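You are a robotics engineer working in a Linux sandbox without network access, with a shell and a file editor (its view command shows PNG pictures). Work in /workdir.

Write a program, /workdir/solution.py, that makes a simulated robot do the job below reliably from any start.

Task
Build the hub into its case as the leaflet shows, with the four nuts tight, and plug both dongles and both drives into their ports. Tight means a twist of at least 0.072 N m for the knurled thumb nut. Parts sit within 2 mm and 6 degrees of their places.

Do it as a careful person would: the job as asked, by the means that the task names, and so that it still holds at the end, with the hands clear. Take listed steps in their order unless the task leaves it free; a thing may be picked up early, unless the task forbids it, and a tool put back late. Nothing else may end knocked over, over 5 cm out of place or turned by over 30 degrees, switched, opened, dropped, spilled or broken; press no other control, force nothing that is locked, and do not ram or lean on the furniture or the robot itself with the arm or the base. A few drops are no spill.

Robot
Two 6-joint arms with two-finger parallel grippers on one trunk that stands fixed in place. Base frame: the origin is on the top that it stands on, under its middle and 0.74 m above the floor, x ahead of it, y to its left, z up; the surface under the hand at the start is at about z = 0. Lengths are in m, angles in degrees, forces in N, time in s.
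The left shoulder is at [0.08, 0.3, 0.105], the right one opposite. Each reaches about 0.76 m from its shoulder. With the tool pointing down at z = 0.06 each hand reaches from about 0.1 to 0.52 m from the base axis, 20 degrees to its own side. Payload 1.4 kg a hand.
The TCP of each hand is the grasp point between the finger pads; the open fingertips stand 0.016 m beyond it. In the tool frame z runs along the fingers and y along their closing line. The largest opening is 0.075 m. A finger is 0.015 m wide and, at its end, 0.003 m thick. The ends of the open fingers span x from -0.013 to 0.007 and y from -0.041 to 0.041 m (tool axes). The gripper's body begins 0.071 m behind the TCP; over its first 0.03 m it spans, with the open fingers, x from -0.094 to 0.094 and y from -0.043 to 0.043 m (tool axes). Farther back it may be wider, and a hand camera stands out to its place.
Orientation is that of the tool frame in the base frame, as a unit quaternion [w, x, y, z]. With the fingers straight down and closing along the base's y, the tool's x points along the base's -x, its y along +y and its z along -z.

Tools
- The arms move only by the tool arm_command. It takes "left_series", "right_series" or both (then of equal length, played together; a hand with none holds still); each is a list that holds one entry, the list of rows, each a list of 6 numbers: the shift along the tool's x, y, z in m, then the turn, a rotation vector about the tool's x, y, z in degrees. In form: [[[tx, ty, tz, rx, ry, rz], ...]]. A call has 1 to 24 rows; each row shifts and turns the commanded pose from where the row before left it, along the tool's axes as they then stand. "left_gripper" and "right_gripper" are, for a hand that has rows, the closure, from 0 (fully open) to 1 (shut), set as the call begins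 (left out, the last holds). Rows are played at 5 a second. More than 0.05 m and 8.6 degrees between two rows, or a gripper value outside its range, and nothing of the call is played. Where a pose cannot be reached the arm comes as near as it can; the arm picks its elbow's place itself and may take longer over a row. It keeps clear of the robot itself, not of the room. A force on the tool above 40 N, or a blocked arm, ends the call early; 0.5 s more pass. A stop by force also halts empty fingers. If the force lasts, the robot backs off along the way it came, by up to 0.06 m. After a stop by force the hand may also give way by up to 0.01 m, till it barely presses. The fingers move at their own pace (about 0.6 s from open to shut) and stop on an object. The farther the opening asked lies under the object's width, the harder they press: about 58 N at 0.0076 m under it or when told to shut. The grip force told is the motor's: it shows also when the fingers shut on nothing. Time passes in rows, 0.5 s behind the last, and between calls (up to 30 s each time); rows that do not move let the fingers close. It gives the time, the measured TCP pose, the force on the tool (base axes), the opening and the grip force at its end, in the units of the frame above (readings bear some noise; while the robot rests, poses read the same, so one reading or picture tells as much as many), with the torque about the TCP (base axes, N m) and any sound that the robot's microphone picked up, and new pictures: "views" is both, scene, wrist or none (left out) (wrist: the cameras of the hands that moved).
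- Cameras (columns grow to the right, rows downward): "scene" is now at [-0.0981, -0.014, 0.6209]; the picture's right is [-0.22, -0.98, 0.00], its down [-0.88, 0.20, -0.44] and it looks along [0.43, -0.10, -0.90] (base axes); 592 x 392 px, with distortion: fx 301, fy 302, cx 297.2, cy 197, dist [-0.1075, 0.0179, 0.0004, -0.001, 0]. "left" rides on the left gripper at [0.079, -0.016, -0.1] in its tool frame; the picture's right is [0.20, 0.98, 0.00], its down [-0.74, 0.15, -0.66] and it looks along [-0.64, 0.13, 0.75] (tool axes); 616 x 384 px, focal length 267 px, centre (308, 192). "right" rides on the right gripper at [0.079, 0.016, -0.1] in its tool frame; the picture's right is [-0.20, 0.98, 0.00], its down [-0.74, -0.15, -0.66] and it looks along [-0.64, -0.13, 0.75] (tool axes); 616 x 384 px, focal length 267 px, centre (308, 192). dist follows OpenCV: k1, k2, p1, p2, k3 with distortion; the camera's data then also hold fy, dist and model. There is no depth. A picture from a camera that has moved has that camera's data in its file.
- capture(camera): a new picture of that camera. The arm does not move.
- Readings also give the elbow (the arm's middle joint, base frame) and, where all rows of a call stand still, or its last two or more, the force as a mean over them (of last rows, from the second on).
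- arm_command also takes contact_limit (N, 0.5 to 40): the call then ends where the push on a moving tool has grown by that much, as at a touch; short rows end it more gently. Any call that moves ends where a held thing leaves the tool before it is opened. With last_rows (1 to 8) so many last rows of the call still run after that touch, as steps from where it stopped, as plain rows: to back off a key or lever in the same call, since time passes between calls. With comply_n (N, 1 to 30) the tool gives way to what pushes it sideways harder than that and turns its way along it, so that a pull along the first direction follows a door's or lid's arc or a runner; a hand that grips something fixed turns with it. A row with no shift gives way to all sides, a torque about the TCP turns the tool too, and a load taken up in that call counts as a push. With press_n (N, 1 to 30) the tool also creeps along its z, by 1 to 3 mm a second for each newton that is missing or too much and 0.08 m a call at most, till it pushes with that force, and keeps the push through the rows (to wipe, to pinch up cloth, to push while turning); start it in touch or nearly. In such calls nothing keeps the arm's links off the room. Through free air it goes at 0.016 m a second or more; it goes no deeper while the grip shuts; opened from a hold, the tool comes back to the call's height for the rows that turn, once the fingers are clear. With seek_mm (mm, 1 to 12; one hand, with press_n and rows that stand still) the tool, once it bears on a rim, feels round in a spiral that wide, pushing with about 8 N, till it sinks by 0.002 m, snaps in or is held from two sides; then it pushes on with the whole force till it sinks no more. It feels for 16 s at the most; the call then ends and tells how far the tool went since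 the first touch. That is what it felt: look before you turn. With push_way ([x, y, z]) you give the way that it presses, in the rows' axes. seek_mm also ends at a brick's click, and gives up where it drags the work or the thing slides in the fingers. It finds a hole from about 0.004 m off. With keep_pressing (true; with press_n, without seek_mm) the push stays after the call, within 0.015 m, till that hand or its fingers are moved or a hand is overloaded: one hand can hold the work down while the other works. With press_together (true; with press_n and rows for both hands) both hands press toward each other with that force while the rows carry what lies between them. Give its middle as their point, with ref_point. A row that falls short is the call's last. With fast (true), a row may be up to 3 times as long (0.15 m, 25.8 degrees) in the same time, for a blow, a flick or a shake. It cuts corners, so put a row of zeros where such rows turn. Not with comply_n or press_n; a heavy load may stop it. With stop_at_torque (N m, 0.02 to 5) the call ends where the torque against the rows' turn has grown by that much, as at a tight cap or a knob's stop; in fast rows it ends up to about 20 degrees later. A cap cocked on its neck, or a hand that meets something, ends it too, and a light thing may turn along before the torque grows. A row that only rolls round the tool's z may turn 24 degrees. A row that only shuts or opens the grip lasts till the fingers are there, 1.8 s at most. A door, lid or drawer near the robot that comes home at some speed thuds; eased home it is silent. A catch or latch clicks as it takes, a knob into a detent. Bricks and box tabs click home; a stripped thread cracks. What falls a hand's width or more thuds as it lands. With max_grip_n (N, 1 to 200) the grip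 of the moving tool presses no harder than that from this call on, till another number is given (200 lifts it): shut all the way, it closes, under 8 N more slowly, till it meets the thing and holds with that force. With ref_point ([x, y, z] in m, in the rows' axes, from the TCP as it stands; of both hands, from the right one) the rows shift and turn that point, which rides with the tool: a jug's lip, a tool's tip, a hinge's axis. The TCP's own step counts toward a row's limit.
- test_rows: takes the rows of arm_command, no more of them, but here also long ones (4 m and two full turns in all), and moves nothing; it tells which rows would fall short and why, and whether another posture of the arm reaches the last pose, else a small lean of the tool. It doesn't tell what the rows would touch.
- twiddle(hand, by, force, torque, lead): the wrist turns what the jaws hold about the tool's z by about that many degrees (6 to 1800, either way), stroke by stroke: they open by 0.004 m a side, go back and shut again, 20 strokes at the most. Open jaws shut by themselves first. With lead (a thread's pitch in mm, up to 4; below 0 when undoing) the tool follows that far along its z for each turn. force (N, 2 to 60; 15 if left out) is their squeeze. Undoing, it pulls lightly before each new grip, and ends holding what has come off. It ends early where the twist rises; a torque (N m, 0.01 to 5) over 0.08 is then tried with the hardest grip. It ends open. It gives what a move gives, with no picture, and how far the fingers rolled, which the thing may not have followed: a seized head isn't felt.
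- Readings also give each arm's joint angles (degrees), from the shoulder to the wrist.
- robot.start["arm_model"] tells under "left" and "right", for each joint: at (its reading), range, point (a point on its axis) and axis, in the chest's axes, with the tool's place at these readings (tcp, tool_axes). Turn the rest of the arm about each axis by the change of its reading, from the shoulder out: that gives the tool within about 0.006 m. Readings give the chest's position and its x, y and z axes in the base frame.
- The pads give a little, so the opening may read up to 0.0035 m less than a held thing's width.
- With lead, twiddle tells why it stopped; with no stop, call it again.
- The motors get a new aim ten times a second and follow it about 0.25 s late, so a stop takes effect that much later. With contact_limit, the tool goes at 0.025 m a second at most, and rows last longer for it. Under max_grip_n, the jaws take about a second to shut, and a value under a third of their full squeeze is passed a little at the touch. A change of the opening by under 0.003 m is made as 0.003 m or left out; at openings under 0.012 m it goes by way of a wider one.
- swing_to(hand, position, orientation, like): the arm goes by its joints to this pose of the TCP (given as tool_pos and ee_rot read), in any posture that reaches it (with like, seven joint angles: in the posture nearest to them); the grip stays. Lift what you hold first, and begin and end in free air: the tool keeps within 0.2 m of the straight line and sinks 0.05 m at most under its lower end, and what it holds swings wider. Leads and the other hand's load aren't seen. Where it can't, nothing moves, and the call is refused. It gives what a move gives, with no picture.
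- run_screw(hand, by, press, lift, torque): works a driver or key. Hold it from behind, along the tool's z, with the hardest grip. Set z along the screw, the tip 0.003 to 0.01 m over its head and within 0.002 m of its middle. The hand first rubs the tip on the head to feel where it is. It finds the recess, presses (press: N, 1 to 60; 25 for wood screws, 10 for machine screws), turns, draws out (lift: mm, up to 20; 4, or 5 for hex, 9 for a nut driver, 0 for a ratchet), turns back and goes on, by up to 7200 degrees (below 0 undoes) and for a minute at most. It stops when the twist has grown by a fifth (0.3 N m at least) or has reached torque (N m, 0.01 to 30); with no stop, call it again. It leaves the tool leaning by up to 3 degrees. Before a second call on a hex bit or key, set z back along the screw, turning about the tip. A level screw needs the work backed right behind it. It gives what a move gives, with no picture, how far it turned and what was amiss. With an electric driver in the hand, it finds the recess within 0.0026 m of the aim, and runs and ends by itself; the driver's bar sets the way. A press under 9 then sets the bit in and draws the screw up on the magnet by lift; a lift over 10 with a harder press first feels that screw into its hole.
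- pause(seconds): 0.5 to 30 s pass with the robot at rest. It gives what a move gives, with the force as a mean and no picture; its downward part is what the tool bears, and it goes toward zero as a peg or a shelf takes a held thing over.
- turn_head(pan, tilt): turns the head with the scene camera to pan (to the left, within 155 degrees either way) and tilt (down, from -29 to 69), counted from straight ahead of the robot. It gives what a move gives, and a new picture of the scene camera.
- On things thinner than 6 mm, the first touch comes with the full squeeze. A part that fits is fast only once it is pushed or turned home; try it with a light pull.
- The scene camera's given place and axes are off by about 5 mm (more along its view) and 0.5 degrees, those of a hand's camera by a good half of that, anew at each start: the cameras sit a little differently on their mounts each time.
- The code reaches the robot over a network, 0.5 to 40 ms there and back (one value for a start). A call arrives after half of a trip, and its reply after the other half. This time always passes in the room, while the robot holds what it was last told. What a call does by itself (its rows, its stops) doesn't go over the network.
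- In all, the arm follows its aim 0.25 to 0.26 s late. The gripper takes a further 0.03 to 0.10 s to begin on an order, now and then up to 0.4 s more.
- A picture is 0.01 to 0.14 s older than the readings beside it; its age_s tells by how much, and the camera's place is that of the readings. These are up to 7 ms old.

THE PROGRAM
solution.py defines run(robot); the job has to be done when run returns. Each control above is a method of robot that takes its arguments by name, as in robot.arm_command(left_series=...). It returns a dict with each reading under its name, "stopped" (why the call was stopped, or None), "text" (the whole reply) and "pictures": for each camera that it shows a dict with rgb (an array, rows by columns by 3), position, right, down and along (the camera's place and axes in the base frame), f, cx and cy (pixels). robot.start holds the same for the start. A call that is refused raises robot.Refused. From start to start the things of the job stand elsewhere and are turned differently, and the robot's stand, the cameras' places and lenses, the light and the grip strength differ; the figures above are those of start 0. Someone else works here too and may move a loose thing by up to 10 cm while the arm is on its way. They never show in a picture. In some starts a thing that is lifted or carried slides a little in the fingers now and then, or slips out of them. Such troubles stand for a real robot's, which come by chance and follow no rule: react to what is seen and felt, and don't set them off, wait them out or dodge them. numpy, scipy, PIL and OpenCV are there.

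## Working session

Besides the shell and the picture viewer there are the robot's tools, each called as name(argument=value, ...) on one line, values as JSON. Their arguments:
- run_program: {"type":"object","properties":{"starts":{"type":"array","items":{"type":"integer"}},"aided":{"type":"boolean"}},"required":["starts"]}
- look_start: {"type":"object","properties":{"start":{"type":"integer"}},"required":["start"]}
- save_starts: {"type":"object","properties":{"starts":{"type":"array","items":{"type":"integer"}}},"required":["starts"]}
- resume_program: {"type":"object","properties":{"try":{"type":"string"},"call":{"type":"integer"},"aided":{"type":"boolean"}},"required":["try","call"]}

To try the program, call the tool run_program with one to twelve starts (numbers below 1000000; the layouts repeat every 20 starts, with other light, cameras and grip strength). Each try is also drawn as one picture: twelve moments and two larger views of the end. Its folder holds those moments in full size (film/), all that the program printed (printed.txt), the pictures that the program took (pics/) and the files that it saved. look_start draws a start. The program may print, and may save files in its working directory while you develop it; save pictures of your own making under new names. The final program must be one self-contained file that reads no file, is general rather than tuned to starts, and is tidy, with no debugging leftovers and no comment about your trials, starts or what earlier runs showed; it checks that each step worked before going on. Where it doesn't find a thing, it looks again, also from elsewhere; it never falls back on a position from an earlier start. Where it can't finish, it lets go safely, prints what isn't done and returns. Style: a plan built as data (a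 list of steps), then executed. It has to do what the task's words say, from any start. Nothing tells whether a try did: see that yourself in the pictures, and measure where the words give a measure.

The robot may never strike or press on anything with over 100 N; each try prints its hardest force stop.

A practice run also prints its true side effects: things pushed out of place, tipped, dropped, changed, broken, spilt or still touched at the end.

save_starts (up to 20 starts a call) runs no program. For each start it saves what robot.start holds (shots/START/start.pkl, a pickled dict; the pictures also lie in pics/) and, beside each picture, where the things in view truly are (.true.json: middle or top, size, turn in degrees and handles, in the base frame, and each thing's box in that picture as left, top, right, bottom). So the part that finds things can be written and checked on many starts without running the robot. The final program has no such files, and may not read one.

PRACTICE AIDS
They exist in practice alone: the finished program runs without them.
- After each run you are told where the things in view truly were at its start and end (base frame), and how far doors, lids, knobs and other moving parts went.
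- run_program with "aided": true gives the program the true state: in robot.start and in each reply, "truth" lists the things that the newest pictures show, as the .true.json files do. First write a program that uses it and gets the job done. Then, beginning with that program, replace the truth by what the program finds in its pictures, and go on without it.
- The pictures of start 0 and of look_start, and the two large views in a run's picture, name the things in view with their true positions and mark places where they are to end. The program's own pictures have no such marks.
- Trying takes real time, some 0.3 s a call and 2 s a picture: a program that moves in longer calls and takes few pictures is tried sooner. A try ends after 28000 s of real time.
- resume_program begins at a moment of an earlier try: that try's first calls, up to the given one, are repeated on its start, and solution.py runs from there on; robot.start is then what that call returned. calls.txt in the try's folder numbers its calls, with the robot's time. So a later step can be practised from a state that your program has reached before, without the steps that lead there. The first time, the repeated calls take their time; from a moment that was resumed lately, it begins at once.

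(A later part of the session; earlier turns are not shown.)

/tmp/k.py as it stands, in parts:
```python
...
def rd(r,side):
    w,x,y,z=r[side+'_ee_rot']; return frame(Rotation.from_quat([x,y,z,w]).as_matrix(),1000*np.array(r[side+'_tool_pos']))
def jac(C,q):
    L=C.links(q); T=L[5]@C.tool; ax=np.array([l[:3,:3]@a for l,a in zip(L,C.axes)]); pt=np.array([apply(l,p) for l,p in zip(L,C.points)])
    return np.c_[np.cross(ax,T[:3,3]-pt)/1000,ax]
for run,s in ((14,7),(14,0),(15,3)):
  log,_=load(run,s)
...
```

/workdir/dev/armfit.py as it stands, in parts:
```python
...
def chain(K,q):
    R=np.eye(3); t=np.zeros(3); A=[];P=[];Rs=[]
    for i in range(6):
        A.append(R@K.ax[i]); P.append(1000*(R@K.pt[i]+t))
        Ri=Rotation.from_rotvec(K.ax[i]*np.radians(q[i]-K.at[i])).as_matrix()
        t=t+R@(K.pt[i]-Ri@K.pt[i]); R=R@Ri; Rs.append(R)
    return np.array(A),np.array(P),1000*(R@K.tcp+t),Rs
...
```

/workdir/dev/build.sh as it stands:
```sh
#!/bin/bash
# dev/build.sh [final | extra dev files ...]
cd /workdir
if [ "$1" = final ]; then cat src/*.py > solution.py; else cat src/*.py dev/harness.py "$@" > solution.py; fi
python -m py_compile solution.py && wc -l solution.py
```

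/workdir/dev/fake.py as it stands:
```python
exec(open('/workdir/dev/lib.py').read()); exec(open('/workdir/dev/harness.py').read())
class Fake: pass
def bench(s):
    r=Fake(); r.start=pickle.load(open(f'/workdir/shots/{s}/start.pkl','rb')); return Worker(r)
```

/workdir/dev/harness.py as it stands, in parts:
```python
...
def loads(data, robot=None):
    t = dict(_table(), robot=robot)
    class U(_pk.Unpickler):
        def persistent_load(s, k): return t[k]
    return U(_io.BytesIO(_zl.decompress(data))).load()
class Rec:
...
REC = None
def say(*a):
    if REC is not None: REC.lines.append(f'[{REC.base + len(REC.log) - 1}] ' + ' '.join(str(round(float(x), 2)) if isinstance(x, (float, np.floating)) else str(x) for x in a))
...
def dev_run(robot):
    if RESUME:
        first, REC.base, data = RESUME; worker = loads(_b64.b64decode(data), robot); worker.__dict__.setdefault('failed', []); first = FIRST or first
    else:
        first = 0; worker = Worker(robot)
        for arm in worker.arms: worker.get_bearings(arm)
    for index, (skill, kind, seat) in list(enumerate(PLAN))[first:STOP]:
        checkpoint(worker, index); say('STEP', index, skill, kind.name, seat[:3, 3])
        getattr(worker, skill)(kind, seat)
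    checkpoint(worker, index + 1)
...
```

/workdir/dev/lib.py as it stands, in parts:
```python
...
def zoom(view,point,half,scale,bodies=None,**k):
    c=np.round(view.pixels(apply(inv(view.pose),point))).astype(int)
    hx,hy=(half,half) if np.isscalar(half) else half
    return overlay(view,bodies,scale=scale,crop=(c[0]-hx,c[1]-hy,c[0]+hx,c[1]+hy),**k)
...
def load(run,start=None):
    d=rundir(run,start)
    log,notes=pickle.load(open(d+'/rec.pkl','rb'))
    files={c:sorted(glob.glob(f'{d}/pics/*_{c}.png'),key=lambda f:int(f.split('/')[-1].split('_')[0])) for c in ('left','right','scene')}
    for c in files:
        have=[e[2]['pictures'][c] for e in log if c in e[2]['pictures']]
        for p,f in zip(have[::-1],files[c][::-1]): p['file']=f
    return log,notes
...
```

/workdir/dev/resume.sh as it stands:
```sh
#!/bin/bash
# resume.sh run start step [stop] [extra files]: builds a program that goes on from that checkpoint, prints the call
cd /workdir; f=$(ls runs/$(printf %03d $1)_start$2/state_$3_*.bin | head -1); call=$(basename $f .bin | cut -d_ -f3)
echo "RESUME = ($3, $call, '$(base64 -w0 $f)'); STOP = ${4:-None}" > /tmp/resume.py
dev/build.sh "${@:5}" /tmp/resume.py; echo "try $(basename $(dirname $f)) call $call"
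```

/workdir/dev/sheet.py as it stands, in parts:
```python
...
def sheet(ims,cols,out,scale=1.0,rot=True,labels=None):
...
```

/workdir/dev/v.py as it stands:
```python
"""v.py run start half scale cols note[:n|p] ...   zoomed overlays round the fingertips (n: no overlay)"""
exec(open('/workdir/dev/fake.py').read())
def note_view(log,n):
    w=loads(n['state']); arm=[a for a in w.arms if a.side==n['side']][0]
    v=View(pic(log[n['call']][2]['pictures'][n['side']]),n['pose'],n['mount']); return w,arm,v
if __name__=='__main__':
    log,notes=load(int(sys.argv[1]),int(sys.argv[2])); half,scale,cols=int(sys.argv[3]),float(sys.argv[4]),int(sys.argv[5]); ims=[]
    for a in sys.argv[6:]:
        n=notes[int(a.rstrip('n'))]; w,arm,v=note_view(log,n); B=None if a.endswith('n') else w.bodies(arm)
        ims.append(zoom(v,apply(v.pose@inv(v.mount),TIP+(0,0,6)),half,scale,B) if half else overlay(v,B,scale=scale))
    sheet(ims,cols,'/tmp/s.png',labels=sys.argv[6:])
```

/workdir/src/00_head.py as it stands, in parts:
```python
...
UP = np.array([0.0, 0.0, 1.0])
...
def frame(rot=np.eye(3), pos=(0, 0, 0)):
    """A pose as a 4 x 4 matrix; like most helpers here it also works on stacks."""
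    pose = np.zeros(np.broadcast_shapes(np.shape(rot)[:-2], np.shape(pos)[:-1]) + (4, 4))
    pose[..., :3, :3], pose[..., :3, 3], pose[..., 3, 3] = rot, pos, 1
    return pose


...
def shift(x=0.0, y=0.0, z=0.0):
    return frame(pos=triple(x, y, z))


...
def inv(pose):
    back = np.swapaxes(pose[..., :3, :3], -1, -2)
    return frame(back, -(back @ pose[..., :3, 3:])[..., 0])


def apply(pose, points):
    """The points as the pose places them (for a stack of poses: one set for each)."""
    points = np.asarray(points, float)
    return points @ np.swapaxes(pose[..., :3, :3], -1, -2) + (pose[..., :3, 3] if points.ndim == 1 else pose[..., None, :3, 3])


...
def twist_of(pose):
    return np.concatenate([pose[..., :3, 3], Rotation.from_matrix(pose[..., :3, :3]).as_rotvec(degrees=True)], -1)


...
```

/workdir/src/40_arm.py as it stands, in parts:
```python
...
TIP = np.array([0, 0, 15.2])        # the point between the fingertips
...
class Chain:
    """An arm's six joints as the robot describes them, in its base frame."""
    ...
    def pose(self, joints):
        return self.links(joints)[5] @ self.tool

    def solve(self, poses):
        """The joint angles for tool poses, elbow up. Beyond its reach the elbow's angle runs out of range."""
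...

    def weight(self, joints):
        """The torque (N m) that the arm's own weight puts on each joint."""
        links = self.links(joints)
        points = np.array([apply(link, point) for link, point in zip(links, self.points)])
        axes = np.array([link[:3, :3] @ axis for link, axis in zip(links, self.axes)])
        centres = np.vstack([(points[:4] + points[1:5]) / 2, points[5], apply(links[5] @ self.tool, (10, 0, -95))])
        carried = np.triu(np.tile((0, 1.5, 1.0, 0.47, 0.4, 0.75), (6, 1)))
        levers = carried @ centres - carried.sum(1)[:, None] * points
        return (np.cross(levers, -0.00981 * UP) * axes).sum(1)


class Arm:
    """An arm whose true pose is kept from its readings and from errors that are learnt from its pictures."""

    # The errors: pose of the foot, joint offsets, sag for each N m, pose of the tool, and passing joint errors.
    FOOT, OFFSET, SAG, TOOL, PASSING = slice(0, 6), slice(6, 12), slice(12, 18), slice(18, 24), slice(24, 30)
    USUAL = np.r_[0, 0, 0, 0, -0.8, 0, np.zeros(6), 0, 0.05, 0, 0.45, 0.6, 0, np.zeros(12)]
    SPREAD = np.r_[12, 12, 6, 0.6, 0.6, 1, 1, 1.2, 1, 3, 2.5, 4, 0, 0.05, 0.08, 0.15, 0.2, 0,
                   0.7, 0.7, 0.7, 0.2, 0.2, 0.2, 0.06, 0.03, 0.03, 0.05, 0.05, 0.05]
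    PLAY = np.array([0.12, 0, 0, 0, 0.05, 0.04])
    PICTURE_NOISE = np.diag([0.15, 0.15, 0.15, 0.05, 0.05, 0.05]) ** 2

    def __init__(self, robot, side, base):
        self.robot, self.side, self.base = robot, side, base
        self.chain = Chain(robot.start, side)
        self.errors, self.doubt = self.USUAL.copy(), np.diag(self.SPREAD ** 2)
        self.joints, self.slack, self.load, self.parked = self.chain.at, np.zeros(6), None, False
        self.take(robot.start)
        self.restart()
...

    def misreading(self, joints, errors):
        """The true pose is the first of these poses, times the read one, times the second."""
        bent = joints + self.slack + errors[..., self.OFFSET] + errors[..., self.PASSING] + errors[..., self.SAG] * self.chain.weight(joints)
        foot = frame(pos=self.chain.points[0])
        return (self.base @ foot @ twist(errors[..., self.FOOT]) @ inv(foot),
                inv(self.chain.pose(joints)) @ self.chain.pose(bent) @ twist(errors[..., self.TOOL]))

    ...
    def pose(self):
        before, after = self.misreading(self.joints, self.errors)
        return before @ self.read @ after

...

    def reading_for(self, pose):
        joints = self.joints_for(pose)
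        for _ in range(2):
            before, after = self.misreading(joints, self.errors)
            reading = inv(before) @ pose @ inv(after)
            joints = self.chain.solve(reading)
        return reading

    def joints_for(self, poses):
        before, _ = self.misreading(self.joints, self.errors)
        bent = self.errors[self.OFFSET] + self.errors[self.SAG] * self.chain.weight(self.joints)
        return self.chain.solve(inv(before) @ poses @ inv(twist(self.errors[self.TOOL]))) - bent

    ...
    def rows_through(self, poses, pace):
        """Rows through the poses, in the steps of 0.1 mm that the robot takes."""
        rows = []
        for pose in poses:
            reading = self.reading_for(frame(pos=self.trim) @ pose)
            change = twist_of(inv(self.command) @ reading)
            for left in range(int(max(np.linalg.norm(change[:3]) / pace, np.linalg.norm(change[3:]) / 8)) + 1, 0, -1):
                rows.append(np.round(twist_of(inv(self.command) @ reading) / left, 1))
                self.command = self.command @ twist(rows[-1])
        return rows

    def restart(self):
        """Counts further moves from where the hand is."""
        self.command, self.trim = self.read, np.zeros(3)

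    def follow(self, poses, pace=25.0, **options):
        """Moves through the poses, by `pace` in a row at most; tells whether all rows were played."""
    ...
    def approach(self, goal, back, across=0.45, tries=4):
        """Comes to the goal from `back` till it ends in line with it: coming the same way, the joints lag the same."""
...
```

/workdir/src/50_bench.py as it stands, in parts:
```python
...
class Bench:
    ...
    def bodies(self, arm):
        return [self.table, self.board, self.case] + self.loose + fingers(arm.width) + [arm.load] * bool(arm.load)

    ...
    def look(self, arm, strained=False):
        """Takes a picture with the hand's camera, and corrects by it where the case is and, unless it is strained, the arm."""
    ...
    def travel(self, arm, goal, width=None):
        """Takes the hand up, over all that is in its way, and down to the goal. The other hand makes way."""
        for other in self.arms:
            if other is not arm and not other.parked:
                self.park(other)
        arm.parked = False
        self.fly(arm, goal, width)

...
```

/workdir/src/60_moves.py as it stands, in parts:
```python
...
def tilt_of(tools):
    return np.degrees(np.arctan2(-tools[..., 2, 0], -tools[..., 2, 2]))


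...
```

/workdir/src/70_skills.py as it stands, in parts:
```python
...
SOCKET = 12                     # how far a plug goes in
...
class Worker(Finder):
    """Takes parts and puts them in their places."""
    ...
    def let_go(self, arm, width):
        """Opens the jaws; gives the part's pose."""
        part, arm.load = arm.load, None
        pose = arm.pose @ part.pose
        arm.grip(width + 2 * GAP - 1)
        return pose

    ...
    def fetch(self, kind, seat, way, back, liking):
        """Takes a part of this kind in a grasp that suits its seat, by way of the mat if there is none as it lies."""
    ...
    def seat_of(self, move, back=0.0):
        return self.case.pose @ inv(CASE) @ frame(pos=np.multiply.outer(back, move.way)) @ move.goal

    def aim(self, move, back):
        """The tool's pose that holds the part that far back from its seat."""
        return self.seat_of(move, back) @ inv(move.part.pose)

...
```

resume_program(try="020_start7", call=538, aided=true)

```text
start 7: the program ran to its end; ended at 1104 s after 41 calls; force stops 0; side effects: none; picture: runs/024_start7/film.png
truly, at the start (base frame, m): soldered hub middle [0.371, 0.13, 0.028], turned -90.0 degrees; case cover middle [0.371, -0.14, 0.026], turned -90.0 degrees; knurled thumb nut middle [0.451, 0.207, 0.015], turned -100.0 degrees; short dongle middle [0.449, 0.105, 0.023], turned -90.0 degrees; long drive middle [0.437, -0.16, 0.023], turned -90.0 degrees; short dongle middle [0.449, -0.115, 0.023], turned -90.0 degrees; long drive middle [0.437, 0.15, 0.023], turned -90.0 degrees; yellow towel middle [0.361, 0.381, 0.022], its own corners [[0.413, 0.492, 0.007], [0.317, 0.48, 0.001], [0.3, 0.423, 0.009], [0.439, 0.289, 0.001]], 20% lying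 open; teal t-shirt middle [0.318, -0.579, 0.046], its own corners (two of the hem, then the upper outer ends) [[0.219, -0.536, 0.002], [0.251, -0.555, 0.001], [0.221, -0.619, 0.03], [0.221, -0.604, 0.004]], the middle of its top edge [0.376, -0.6, 0.078], 12% lying open; case bottom middle [0.361, -0.005, 0.043], turned -90.0 degrees; case kit board middle [0.371, -0.005, 0.015], turned -90.0 degrees; hub case leaflet middle [0.643, -0.021, 0.133], turned -89.0 degrees
truly, at the end (base frame, m): soldered hub middle [0.361, -0.006, 0.044], turned -90.0 degrees; case cover middle [0.361, -0.006, 0.055], turned -90.0 degrees; short spacer middle [0.384, 0.018, 0.036], turned -50.0 degrees; long spacer middle [0.384, 0.017, 0.047], turned -112.0 degrees; long spacer middle [0.338, 0.018, 0.047], turned 4.0 degrees; short spacer middle [0.338, 0.018, 0.036], turned -26.0 degrees; knurled thumb nut middle [0.379, 0.038, 0.015], turned 64.0 degrees; knurled thumb nut middle [0.338, 0.018, 0.061], turned 128.0 degrees; knurled thumb nut middle [0.406, 0.003, 0.015], turned -61.0 degrees; knurled thumb nut middle [0.338, -0.029, 0.061], turned -156.0 degrees; short dongle middle [0.346, 0.041, 0.024], turned 179.0 degrees; long drive middle [0.437, -0.16, 0.023], turned -90.0 degrees; short dongle middle [0.449, -0.115, 0.023], turned -90.0 degrees; long drive middle [0.437, 0.15, 0.023], turned -90.0 degrees; case bottom middle [0.361, -0.006, 0.043], turned -90.0 degrees; case kit board middle [0.371, -0.005, 0.015], turned -90.0 degrees
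[579] CHECKPOINT 15
[579] cpu 2.76
```

```bash
cd /workdir && grep -v "look\|CHECK" runs/024_start7/log.txt | cut -c1-220 | head -70
```

```text
[538] STEP 14 plug_in dongle [-11.85  39.    12.45]
[538]   pick dongle left [ 70.  110.   22.5] lean 0.0 yaw,tilt [-0. 38.] -> [-21.85  39.    43.95] [-90.  38.] merit -9.61
[540]     locate dongle note 1 True share 0.91 n 75 [ 70.17 109.78  22.5 ] [ 0.17 -0.22  0.    0.    0.    0.58]
[545]     grip 5.8 13.8 44.1
[547]     load note 3 share 0.64 n 33 [-0.24  0.   14.15] [-0.29  0.   -0.02  0.   -0.12  0.  ]
[551]     load note 5 share 0.28 n 29 [-0.23  0.   14.16] [-0.    0.   -0.01  0.    0.01  0.  ]
[555]     approached [ 0.8  -1.71  0.06] trim [ 1.45 -0.83  0.33]
[556] push 12 [-13.9    0.45   0.95   0.03  -0.11  -0.05] [-2.11  1.48 -0.4 ] dq [ 0.12  0.56 -0.55 -0.08  0.21  0.34]
[557]       [('short dongle', [0.35, 0.039, 0.045], 179.0, 90), ('case bottom', [0.361, -0.005, 0.043], -91.0, 0), ('case kit boa', [0.371, -0.005, 0.015], -90.0, 0)]
[558] push 9 [-11.68   0.42   0.22  -0.1    0.24   0.43] [0.19 1.7  0.1 ] dq [ 0.28  0.47 -0.46 -0.25 -0.21 -0.02]
[559] push 6 [-11.23   0.34   0.18  -0.13   0.43   0.51] [-1.53  3.99  0.7 ] dq [ 0.55  0.66 -0.65 -0.52 -0.26  0.25]
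[560]       [('short dongle', [0.35, 0.037, 0.045], 179.0, 89), ('case bottom', [0.361, -0.005, 0.043], -90.0, 0), ('case kit boa', [0.371, -0.005, 0.015], -90.0, 0)]
[561] push 3 [-11.34   0.06   0.49  -0.34   0.95   0.97] [-2.73  3.78  1.4 ] dq [ 0.75  0.88 -0.63 -1.14 -0.65  0.09]
[562] push 0 [-11.07  -0.23   0.7   -0.52   1.54   1.25] [-1.64  5.79  1.3 ] dq [ 0.89  0.96 -0.48 -1.85 -1.07  0.11]
[563]       [('short dongle', [0.35, 0.037, 0.045], -180.0, 88), ('case bottom', [0.361, -0.005, 0.043], -90.0, 0), ('case kit boa', [0.371, -0.005, 0.015], -90.0, 0)]
[564] push -3 [-10.53  -0.28   0.81  -0.54   1.99   1.52] [-3.15  6.58  2.6 ] dq [ 1.01  1.18 -0.56 -2.21 -1.47  0.04]
[565] push -6 [-9.55 -0.23  1.22 -0.52  2.43  1.69] [-2.35  6.28  2.3 ] dq [ 1.07  1.31 -0.5  -2.66 -1.85  0.07]
[566]       [('short dongle', [0.35, 0.036, 0.045], -179.0, 87), ('case bottom', [0.361, -0.005, 0.043], -90.0, 0), ('case kit boa', [0.371, -0.005, 0.015], -90.0, 0)]
[567] push -9 [-9.   -0.28  1.13 -0.51  2.85  1.74] [-3.35  6.58  2.5 ] dq [ 1.19  1.37 -0.36 -3.34 -2.16  0.4 ]
[568] push -12 [-8.67 -0.5   1.32 -1.    3.19  2.18] [-1.76  8.29  4.1 ] dq [ 1.47  1.35 -0.17 -4.03 -2.2   0.24]
[569]       [('short dongle', [0.35, 0.035, 0.045], -179.0, 86), ('case bottom', [0.361, -0.005, 0.043], -90.0, 0), ('case kit boa', [0.371, -0.005, 0.015], -90.0, 0)]
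[570] push -15 [-8.39 -0.5   1.54 -1.18  3.74  2.57] [4.45 7.43 6.6 ] dq [ 1.63  1.47 -0.07 -4.68 -2.58  0.12]
[571] push -18 [-8.23 -0.59  1.42 -1.23  3.9   2.72] [-3.37  9.48  5.1 ] dq [ 1.93  1.71 -0.36 -4.86 -2.6   0.31]
[572]       [('short dongle', [0.349, 0.035, 0.046], -178.0, 86), ('case bottom', [0.361, -0.005, 0.043], -90.0, 0), ('case kit boa', [0.371, -0.005, 0.015], -90.0, 0)]
[573] push -21 [-8.11 -0.84  1.72 -1.44  4.6   3.1 ] [-2.78 11.68  4.9 ] dq [ 2.    1.8  -0.15 -5.72 -3.08  0.23]
[574] push -24 [-7.97 -0.98  1.81 -1.39  5.27  3.46] [-3.59 12.67  6.5 ] dq [ 2.03  2.   -0.18 -6.21 -3.71  0.13]
[575]       [('short dongle', [0.349, 0.035, 0.046], -177.0, 84), ('case bottom', [0.361, -0.006, 0.043], -90.0, 0), ('case kit boa', [0.371, -0.005, 0.015], -90.0, 0)]
[576] push -27 [-7.67 -0.99  1.96 -1.33  5.53  3.56] [-4.1  13.37  7.2 ] dq [ 2.21  2.24 -0.34 -6.57 -3.95  0.34]
[577]     grip 21.8 21.8 0.6
[579]       [('case bottom', [0.361, -0.006, 0.043], -90.0, 0), ('case kit boa', [0.371, -0.005, 0.015], -90.0, 0)]
[579] cpu 2.76
```

```bash
cd /workdir && cat > /tmp/k3.py <<'EOF'
exec(open('/tmp/k.py').read().split('for run,s')[0])
log,_=load(24,7); st=pickle.load(open('/workdir/shots/7/start.pkl','rb')); C=Chain(st,'left')
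import re
rows=[l for l in open('/workdir/runs/024_start7/log.txt') if ' push ' in l]
X=[];Y=[]
for l in rows:
    i=int(l[1:l.index(']')])-538; r=log[i][2]; dq=np.array(l.split('dq [')[1].strip(']\n').split(),float); q=C.solve(rd(r,'left'))
    tau=jac(C,q)@np.r_[r['left_wrist_force'],r['left_wrist_torque']]; X.append(dq); Y.append(tau); print(dq,tau,r['left_wrist_torque'])
X=np.radians(X);Y=np.array(Y)
print([np.polyfit(X[:,j],-Y[:,j],1).round(2) for j in range(6)])
print(jac(C,q))
EOF
python /tmp/k3.py; python dev/v.py 24 7 60 3 4 1 3 5 6 8 10 12 13
```

```text
[ 0.12  0.56 -0.55 -0.08  0.21  0.34] [ 0.11  0.27  0.91  0.61 -0.03  0.09] [-0.01, 0.01, -0.02]
[ 0.28  0.47 -0.46 -0.25 -0.21 -0.02] [-0.52 -0.04  0.16  0.12  0.19 -0.04] [-0.04, -0.02, -0.03]
[ 0.55  0.66 -0.65 -0.52 -0.26  0.25] [-0.75 -0.16  0.76  0.65  0.2   0.03] [-0.11, -0.01, -0.04]
[ 0.75  0.88 -0.63 -1.14 -0.65  0.09] [-0.36 -0.43  0.76  0.75  0.02  0.02] [-0.13, -0.07, -0.07]
[ 0.89  0.96 -0.48 -1.85 -1.07  0.11] [-1.19 -0.39  0.85  0.81  0.41 -0.04] [-0.11, -0.08, -0.09]
[ 1.01  1.18 -0.56 -2.21 -1.47  0.04] [-1.07 -0.81  0.94  1.08  0.26  0.04] [-0.16, -0.08, -0.06]
[ 1.07  1.31 -0.5  -2.66 -1.85  0.07] [-1.2  -0.67  0.86  1.    0.34  0.05] [-0.11, -0.02, -0.05]
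[ 1.19  1.37 -0.36 -3.34 -2.16  0.4 ] [-1.03 -0.77  1.03  1.15  0.29  0.05] [-0.12, -0.1, -0.05]
[ 1.47  1.35 -0.17 -4.03 -2.2   0.24] [-1.86 -1.33  0.47  1.    0.56 -0.06] [-0.12, -0.06, -0.12]
[ 1.63  1.47 -0.07 -4.68 -2.58  0.12] [-3.15 -2.37 -1.86 -0.3   0.91 -0.26] [-0.13, 0.11, -0.15]
[ 1.93  1.71 -0.36 -4.86 -2.6   0.31] [-1.78 -1.64  0.75  1.39  0.41  0.02] [-0.21, -0.03, -0.13]
[ 2.    1.8  -0.15 -5.72 -3.08  0.23] [-2.57 -1.56  1.03  1.57  0.75 -0.02] [-0.24, -0.04, -0.13]
[ 2.03  2.   -0.18 -6.21 -3.71  0.13] [-2.7  -2.1   0.91  1.76  0.76  0.05] [-0.25, -0.05, -0.08]
[ 2.21  2.24 -0.34 -6.57 -3.95  0.34] [-2.76 -2.35  0.92  1.89  0.77  0.05] [-0.26, -0.07, -0.09]
[array([77.44, -0.17]), array([84.28, -0.86]), array([102.34,   0.09]), array([ 9.51, -0.44]), array([11.1 , -0.06]), array([-11.38,   0.04])]
[[-0.26 -0.29 -0.    0.    0.   -1.  ]
 [-0.04  0.03 -0.37  0.58  0.81  0.  ]
 [-0.25  0.18 -0.31  0.58  0.81  0.  ]
 [-0.19  0.13 -0.06  0.58  0.81  0.  ]
 [ 0.11  0.12 -0.04  0.75 -0.54  0.38]
 [-0.04 -0.   -0.   -0.03  0.55  0.84]]
```

View /tmp/s.png

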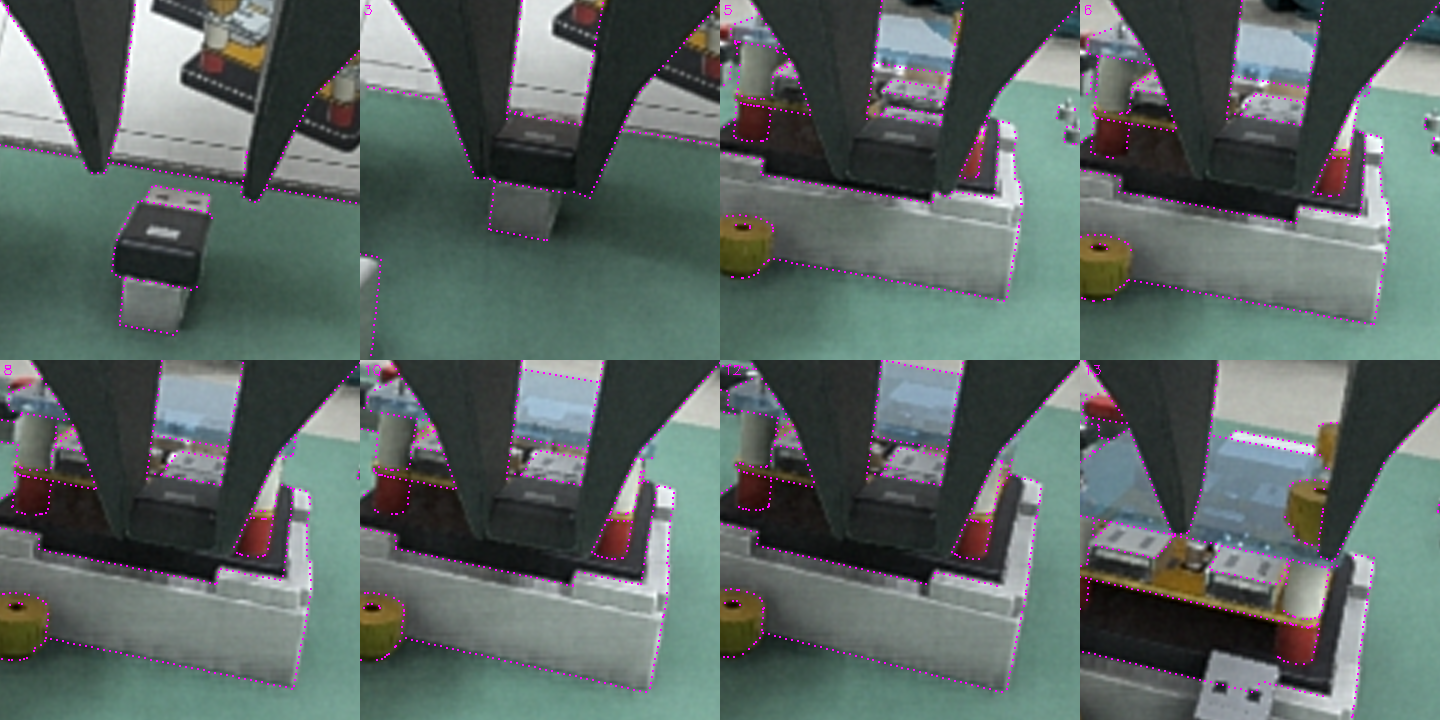

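```bash
cd /workdir && cat > /tmp/z.py <<'EOF'
exec(open('/workdir/dev/v.py').read().split("if __name__")[0])
log,notes=load(24,7); ims=[]
for k,half in ((13,(45,22)),(4,(45,22)),(8,(45,22))):
    w,arm,v=note_view(log,notes[k]); p=apply(w.case.pose,(-5 if k==13 else -11.85,27,12.45))
    ims+= [zoom(v,p,half,8),zoom(v,p,half,8,w.bodies(arm))]
sheet(ims,2,'/tmp/s.png')
EOF
python /tmp/z.py
```

```text
(no output)
```

View /tmp/s.png

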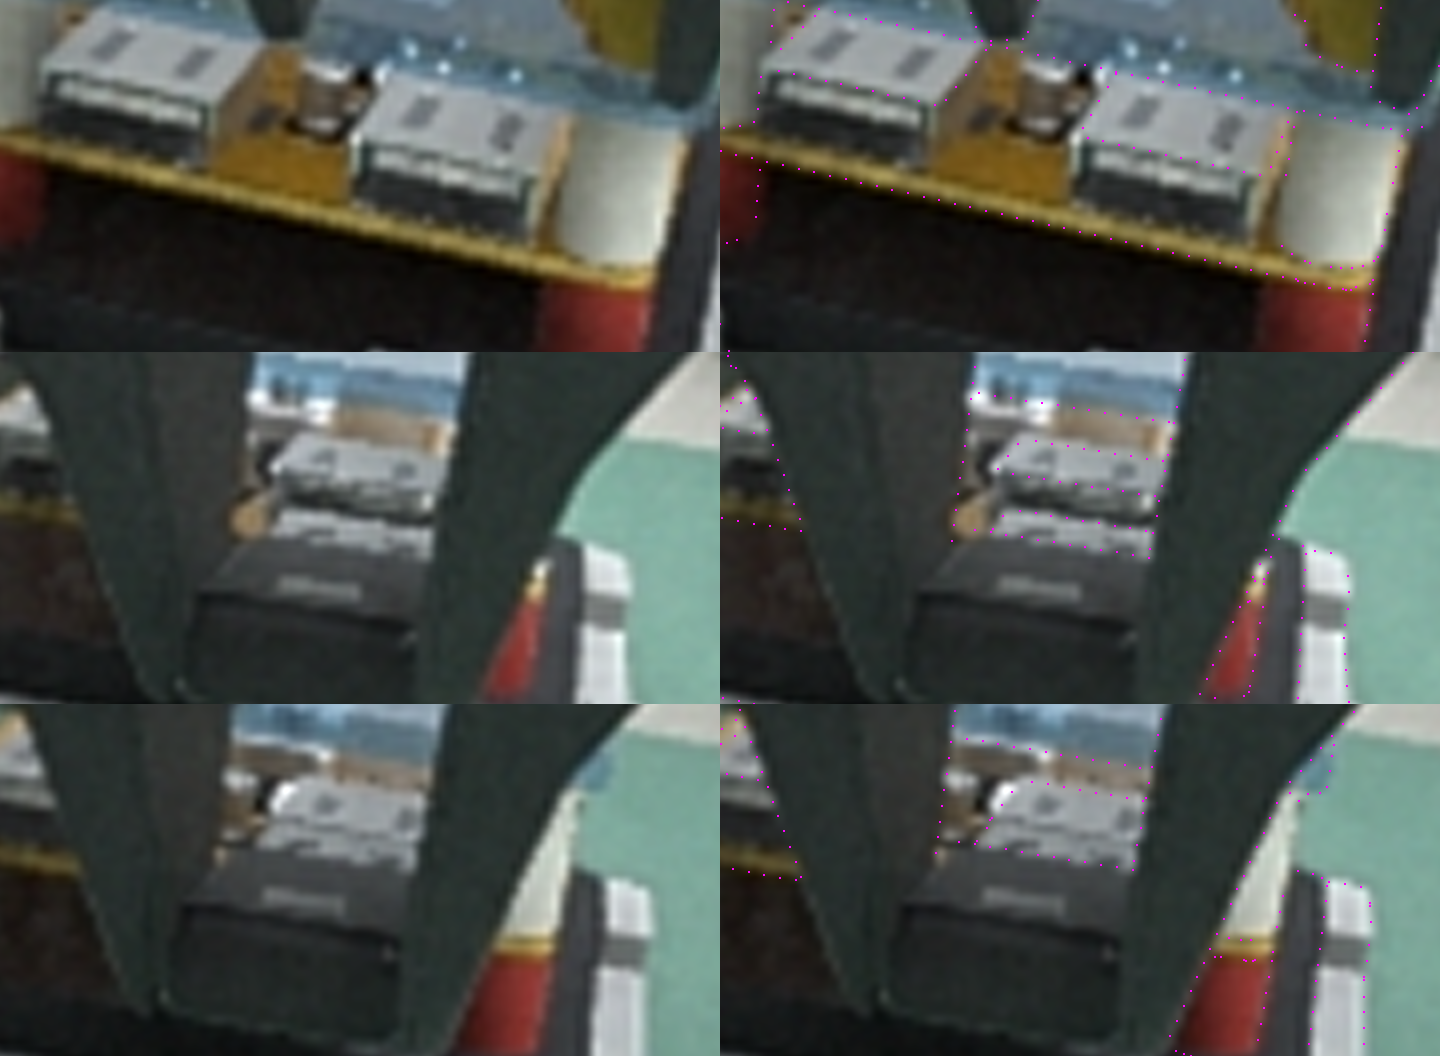

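```bash
cd /workdir && python - <<'EOF'
s=open('src/40_arm.py').read()
old=s[s.index("    def weight(self, joints):"):s.index("class Arm:")]
new='''    def torques(self, joints, force):
        """The torques (N m) on the joints from the arm's own weight, and from a force on the fingertips."""
        links = self.links(joints)
        points = np.array([apply(link, point) for link, point in zip(links, self.points)])
        axes = np.array([link[:3, :3] @ axis for link, axis in zip(links, self.axes)])
        centres = np.vstack([(points[:4] + points[1:5]) / 2, points[5], apply(links[5] @ self.tool, (10, 0, -95))])
        carried = np.triu(np.tile((0, 1.5, 1.0, 0.47, 0.4, 0.75), (6, 1)))
        levers = np.array([carried @ centres - carried.sum(1)[:, None] * points, apply(links[5] @ self.tool, TIP) - points])
        return (np.cross(levers, np.array([-9.81 * UP, force])[:, None]) * axes).sum(-1) / 1000


'''
s=s.replace(old,new)
s=s.replace("""    PICTURE_NOISE =""","""    GIVE = np.degrees(1 / np.array([80, 80, 80, 10, 10, 10]))   # of each joint's motor, for each N m
    PICTURE_NOISE =""")
s=s.replace("""        bent = joints + self.slack + errors[..., self.OFFSET] + errors[..., self.PASSING] + errors[..., self.SAG] * self.chain.weight(joints)
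""","""        bent = joints + self.slack + errors[..., self.OFFSET] + errors[..., self.PASSING] + errors[..., self.SAG] * self.torques(joints).sum(0)
""")
s=s.replace("self.errors[self.SAG] * self.chain.weight(self.joints)","self.errors[self.SAG] * self.torques(self.joints).sum(0)")
s=s.replace('''    def misreading(''','''    def torques(self, joints):
        return self.chain.torques(joints, -self.push @ self.base[:3, :3])

    def misreading(''')
s=s.replace('''    def reading_for(self, pose):
        joints''','''    def command_for(self, pose):
        """What to ask of the robot so that the tool comes to this pose and exerts its `push` there."""
        joints''')
s=s.replace('''            joints = self.chain.solve(reading)
        return reading
''','''            joints = self.chain.solve(reading)
        return self.chain.pose(joints - self.GIVE * self.torques(joints)[1])
''')
s=s.replace("reading = self.reading_for(frame(pos=self.trim) @ pose)","wanted = self.command_for(frame(pos=self.trim) @ pose)")
s=s.replace("change = twist_of(inv(self.command) @ reading)","change = twist_of(inv(self.command) @ wanted)")
s=s.replace("rows.append(np.round(twist_of(inv(self.command) @ reading) / left, 1))","rows.append(np.round(twist_of(inv(self.command) @ wanted) / left, 1))")
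s=s.replace("self.command, self.trim = self.read, np.zeros(3)","self.command, self.trim, self.push = self.read, np.zeros(3), np.zeros(3)")
open('src/40_arm.py','w').write(s)
s=open('dev/harness.py').read()
s=s.replace("first = FIRST or first\n","first = FIRST or first; [a.__dict__.setdefault('push', np.zeros(3)) for a in worker.arms]\n")
s=s.replace("    return U(_io.BytesIO(_zl.decompress(data))).load()","    w = U(_io.BytesIO(_zl.decompress(data))).load(); [a.__dict__.setdefault('push', np.zeros(3)) for a in w.arms]; return w")
open('dev/harness.py','w').write(s)
EOF
cat > dev/x_push.py <<'EOF'
FIRST = 14
def _truth(names):
    T = REC.log[-1][2].get('truth') or []
    return [(t['name'][:12], t['centre'], t['yaw'], t['tilt']) for t in T if any(n in t['name'] for n in names) and t['centre'][2] > 0.03 or 'board' in t['name']]
def _plug(self, kind, seat):
    move = self.fetch(kind, seat, -seat[:3, 0], SOCKET + 9, lambda arm, tools: -0.03 * np.abs(tilt_of(tools) - 25))
    arm, way = move.arm, move.way; part = move.part
    def err(tool): return twist_of(inv(self.seat_of(move, SOCKET)) @ tool @ part.pose)
    self.travel(arm, self.aim(move, SOCKET + 9))
    for dz, dx in ((-0.4, 0), (0, 0), (-0.8, 0), (-1.3, 0), (-0.4, 0.6), (-0.4, -0.6), (0.5, 0), (-0.4, 0), (-0.4, 0), (-0.4, 0)):
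        arm.push = np.zeros(3)
        arm.follow([self.aim(move, SOCKET + 5)], pace=3)
        self.look(arm); aside = shift(dx, 0, dz)
        arm.approach(aside @ self.aim(move, SOCKET + 2), 5 * way, across=0.3, tries=5)
        e0 = err(arm.pose)
        arm.follow([aside @ self.aim(move, SOCKET - 3)] * 2, pace=1.5); e1 = err(arm.pose)
        arm.push = -4 * way
        arm.follow([aside @ self.aim(move, SOCKET - 3)] * 2, pace=2)
        v = self.look(arm, True)
        say('peck', dz, dx, e0[:3], e1[:3], err(arm.pose), 'seen', err(v.pose @ inv(arm.mount))[:3], arm.force)
        if err(arm.pose)[0] > 2.5: break
    force = 4
    for _ in range(14):
        depth = err(arm.pose)[0]; arm.push = -force * way
        ok = arm.follow([aside @ self.aim(move, SOCKET - depth - 3)] * 2, pace=2.5)
        e = err(arm.pose); v = self.look(arm, True)
        say('push', force, e, 'seen', err(v.pose @ inv(arm.mount))[:3], arm.force, _truth(['dongle', 'drive', 'bottom']))
        if e[0] < depth + 1: force += 2.5
        if not ok or force > 20: break
    depth = err(arm.pose)[0]; arm.push = np.zeros(3); arm.follow([aside @ self.aim(move, SOCKET - depth)] * 2, pace=4)
    self.let_go(arm, move.width); arm.follow([shift(z=20) @ arm.pose], pace=5); self.look(arm); say('     ', _truth(['dongle', 'drive', 'bottom']))
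Worker.plug_in = _plug
EOF
dev/resume.sh 20 7 12 15 dev/x_truthfind.py dev/x_push.py
```

```text
1488 solution.py
try 020_start7 call 538
```

resume_program(try="020_start7", call=538, aided=true)

```text
start 7: the program ran to its end; ended at 1241 s after 123 calls; force stops 0; side effects: none; picture: runs/025_start7/film.png
truly, at the start (base frame, m): soldered hub middle [0.371, 0.13, 0.028], turned -90.0 degrees; case cover middle [0.371, -0.14, 0.026], turned -90.0 degrees; knurled thumb nut middle [0.451, 0.207, 0.015], turned -100.0 degrees; short dongle middle [0.449, 0.105, 0.023], turned -90.0 degrees; long drive middle [0.437, -0.16, 0.023], turned -90.0 degrees; short dongle middle [0.449, -0.115, 0.023], turned -90.0 degrees; long drive middle [0.437, 0.15, 0.023], turned -90.0 degrees; yellow towel middle [0.361, 0.381, 0.022], its own corners [[0.413, 0.492, 0.007], [0.317, 0.48, 0.001], [0.3, 0.423, 0.009], [0.439, 0.289, 0.001]], 20% lying open; teal t-shirt middle [0.318, -0.579, 0.046], its own corners (two of the hem, then the upper outer ends) [[0.219, -0.536, 0.002], [0.251, -0.555, 0.001], [0.221, -0.619, 0.03], [0.221, -0.604, 0.004]], the middle of its top edge [0.376, -0.6, 0.078], 12% lying open; case bottom middle [0.361, -0.005, 0.043], turned -90.0 degrees; case kit board middle [0.371, -0.005, 0.015], turned -90.0 degrees; hub case leaflet middle [0.643, -0.021, 0.133], turned -89.0 degrees
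truly, at the end (base frame, m): soldered hub middle [0.36, -0.094, 0.044], turned -89.0 degrees; case cover middle [0.36, -0.094, 0.055], turned -89.0 degrees; short spacer middle [0.382, -0.07, 0.036], turned -49.0 degrees; long spacer middle [0.383, -0.07, 0.047], turned -111.0 degrees; long spacer middle [0.336, -0.071, 0.047], turned 5.0 degrees; short spacer middle [0.336, -0.071, 0.036], turned -25.0 degrees; knurled thumb nut middle [0.377, -0.049, 0.015], turned 66.0 degrees; knurled thumb nut middle [0.336, -0.071, 0.061], turned 130.0 degrees; knurled thumb nut middle [0.405, -0.082, 0.015], turned -59.0 degrees; knurled thumb nut middle [0.337, -0.118, 0.061], turned -155.0 degrees; short dongle middle [0.348, -0.06, 0.044], turned -180.0 degrees; long drive middle [0.44, -0.242, 0.023], turned -85.0 degrees; short dongle middle [0.45, -0.178, 0.014], turned 92.0 degrees; long drive middle [0.431, 0.077, 0.018], turned -30.0 degrees; case bottom middle [0.36, -0.094, 0.043], turned -89.0 degrees; case kit board middle [0.37, -0.093, 0.015], turned -89.0 degrees
[661] CHECKPOINT 15
[661] cpu 11.19
```

```bash
cd /workdir && grep -v "look\|CHECK\|approached" runs/025_start7/log.txt | cut -c1-260 | head -50
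```

```text
[538] STEP 14 plug_in dongle [-11.85  39.    12.45]
[538]   pick dongle left [ 70.  110.   22.5] lean 0.0 yaw,tilt [-0. 38.] -> [-21.85  39.    43.95] [-90.  38.] merit -9.61
[540]     locate dongle note 1 True share 0.85 n 75 [ 70.14 109.8   22.5 ] [ 0.14 -0.2   0.    0.    0.    0.35]
[543]     grip 5.8 14.0 45.5
[545]     load note 3 share 0.64 n 36 [ 1.07 -0.   13.84] [ 0.03 -0.    0.05  0.   -1.01  0.  ]
[557] peck -0.4 0 [-2.54 -0.    0.25] [-1.19  0.89  0.35] [ 0.33  0.56  0.11 -0.58  0.33 -0.37] seen [0.83 0.45 0.85] [-1.14  5.59  1.1 ]
[566] peck 0 0 [-2.99  0.25  0.12] [-0.76  0.24  0.55] [ 0.53  0.2   0.46 -0.28  0.57  0.49] seen [0.8  0.14 0.99] [ 0.46  5.1  -0.3 ]
[573] peck -0.8 0 [-2.71 -0.18 -0.92] [-1.37  1.15  0.6 ] [-1.46  0.61  0.61 -0.39  0.69  0.81] seen [-1.19  0.94  0.98] [-0.35  6.3   2.7 ]
[583] peck -1.3 0 [-1.19  0.25 -0.35] [-0.74  0.48  0.11] [ 1.11  0.41  0.14 -0.27  0.46  0.53] seen [1.08 0.23 0.61] [-0.34  5.8   1.2 ]
[589] peck -0.4 0.6 [-2.07  0.59 -0.18] [-0.86  0.96 -0.23] [-0.89  0.67 -0.19 -0.43  0.74  0.8 ] seen [-1.2   0.98  0.27] [0.26 5.3  1.2 ]
[599] peck -0.4 -0.6 [-1.86 -0.31  0.08] [-0.84 -1.14 -0.14] [-1.11 -1.45 -0.11 -0.28  1.06  0.37] seen [-1.31 -1.07  0.46] [-1.45  6.39 -0.7 ]
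[605] peck 0.5 0 [-2.69  0.12  0.42] [-0.6  -0.08  0.02] [ 1.32 -0.04  0.21 -0.22  0.63  0.55] seen [1.07 0.12 0.27] [0.97 4.01 1.1 ]
[611] peck -0.4 0 [-2.09 -0.22 -0.29] [-0.35 -0.36  0.13] [ 1.33 -0.08  0.01 -0.1   0.54  0.5 ] seen [1.11 0.15 0.22] [1.46 5.31 1.8 ]
[619] peck -0.4 0 [-1.68 -0.02 -0.11] [ 0.05  0.35 -0.11] [ 1.23  0.04 -0.1  -0.17  0.65  0.43] seen [0.97 0.27 0.25] [-1.44  4.99  0.4 ]
[629] peck -0.4 0 [-1.85 -0.01 -1.24] [-0.35  0.22 -0.02] [ 1.42  0.11 -0.19 -0.17  0.65  0.47] seen [1.02 0.37 0.23] [-1.84  5.29  0.  ]
[631] push 4 [ 1.42  0.12 -0.27 -0.29  0.72  0.48] seen [1.04 0.37 0.22] [-2.04  5.69  0.7 ] [('short dongle', [0.35, 0.035, 0.044], 179.0, 90), ('case bottom', [0.361, -0.006, 0.043], -90.0, 0), ('case kit boa', [0.371, -0.005, 0.015], -90.0, 0)]
[633] push 6.5 [ 2.58  0.4  -0.01 -0.14  0.64  0.48] seen [2.11 0.46 0.36] [1.86 5.71 1.5 ] [('short dongle', [0.35, 0.033, 0.044], 179.0, 90), ('case bottom', [0.361, -0.006, 0.043], -90.0, 0), ('case kit boa', [0.371, -0.005, 0.015], -90.0, 0)]
[635] push 6.5 [ 2.3   0.33 -0.09 -0.23  0.7   0.31] seen [2.22 0.36 0.38] [1.55 7.41 1.5 ] [('short dongle', [0.35, 0.033, 0.045], 180.0, 90), ('case bottom', [0.361, -0.006, 0.043], -90.0, 0), ('case kit boa', [0.371, -0.005, 0.015], -90.0, 0)]
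[637] push 9.0 [ 2.97  0.33 -0.05 -0.1   0.61  0.56] seen [3.23 0.48 0.81] [0.43 9.1  1.4 ] [('short dongle', [0.35, 0.032, 0.045], 179.0, 91), ('case bottom', [0.361, -0.006, 0.043], -90.0, 1), ('case kit boa', [0.371, -0.005, 0.015], -90.0, 0)]
[638]    ! arm_command None ['heard: snap']
[639] push 11.5 [11.62  0.42  1.76  0.33 -0.67 -0.47] seen [8.52 0.92 2.61] [-3.38 10.58 -1.1 ] [('short dongle', [0.35, 0.023, 0.047], 179.0, 92), ('case bottom', [0.361, -0.012, 0.045], -90.0, 3), ('case kit boa', [0.371, -0.011, 0.015], -90.0, 0)]
[641] push 11.5 [22.29  0.55  1.66  0.42 -0.79 -0.88] seen [13.43  0.61  2.37] [-1.77 10.29 -1.  ] [('short dongle', [0.35, 0.014, 0.047], 178.0, 92), ('case bottom', [0.361, -0.02, 0.045], -90.0, 3), ('case kit boa', [0.371, -0.019, 0.015], -90.0, 0)]
[643] push 11.5 [32.15  0.28  1.57  0.33 -0.81 -0.7 ] seen [13.65  0.61  2.25] [-1.18 10.79 -1.1 ] [('short dongle', [0.35, 0.005, 0.047], 178.0, 92), ('case bottom', [0.361, -0.029, 0.045], -90.0, 2), ('case kit boa', [0.371, -0.028, 0.015], -90.0, 0)]
[645] push 11.5 [42.17  0.05  1.39  0.32 -1.12 -0.6 ] seen [13.83  0.61  2.07] [-1.17  9.79 -0.4 ] [('short dongle', [0.349, -0.005, 0.046], 178.0, 92), ('case bottom', [0.361, -0.039, 0.045], -89.0, 2), ('case kit boa', [0.371, -0.038, 0.015], -89.0, 0)]
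[647] push 11.5 [52.32  0.17  1.56  0.28 -1.04 -0.51] seen [13.99  0.77  2.15] [-0.87 10.39 -0.8 ] [('short dongle', [0.349, -0.016, 0.047], 178.0, 92), ('case bottom', [0.36, -0.049, 0.045], -89.0, 2), ('case kit boa', [0.371, -0.048, 0.015], -89.0, 0)]
[649] push 11.5 [63.32 -0.15  2.05  0.04 -0.9  -0.67] seen [62.72 -0.53  2.05] [-0.87  9.79 -1.4 ] [('short dongle', [0.349, -0.027, 0.047], 178.0, 92), ('case bottom', [0.36, -0.06, 0.045], -89.0, 2), ('case kit boa', [0.371, -0.059, 0.015], -89.0, 0)]
[651] push 11.5 [69.66 -0.86  2.34 -0.01 -0.74 -0.38] seen [69.66 -0.86  2.34] [-1.99 12.19 -0.8 ] [('short dongle', [0.349, -0.033, 0.047], 179.0, 92), ('case bottom', [0.36, -0.067, 0.045], -89.0, 2), ('case kit boa', [0.37, -0.065, 0.015], -89.0, 0)]
[653] push 11.5 [78.64 -0.9   2.45  0.08 -0.91 -0.7 ] seen [78.64 -0.9   2.45] [-2.08 11.19 -0.4 ] [('short dongle', [0.349, -0.042, 0.048], 179.0, 92), ('case bottom', [0.36, -0.075, 0.046], -89.0, 2), ('case kit boa', [0.37, -0.074, 0.015], -89.0, 0)]
[655] push 11.5 [88.57 -1.3   2.62  0.2  -0.93 -0.84] seen [88.57 -1.3   2.62] [-1.67 10.39 -1.1 ] [('short dongle', [0.348, -0.053, 0.048], 179.0, 92), ('case bottom', [0.36, -0.086, 0.046], -89.0, 2), ('case kit boa', [0.37, -0.085, 0.015], -89.0, 0)]
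[657] push 11.5 [97.54 -1.38  2.6   0.2  -0.99 -0.59] seen [97.54 -1.38  2.6 ] [-1.28 11.39 -1.1 ] [('short dongle', [0.348, -0.061, 0.048], 179.0, 92), ('case bottom', [0.36, -0.095, 0.046], -89.0, 2), ('case kit boa', [0.37, -0.093, 0.015], -89.0, 0)]
[659]     grip 21.8 21.8 0.1
[661]       [('short dongle', [0.348, -0.06, 0.044], -180.0, 90), ('case bottom', [0.36, -0.094, 0.043], -89.0, 0), ('case kit boa', [0.37, -0.093, 0.015], -89.0, 0)]
[661] cpu 11.19
```

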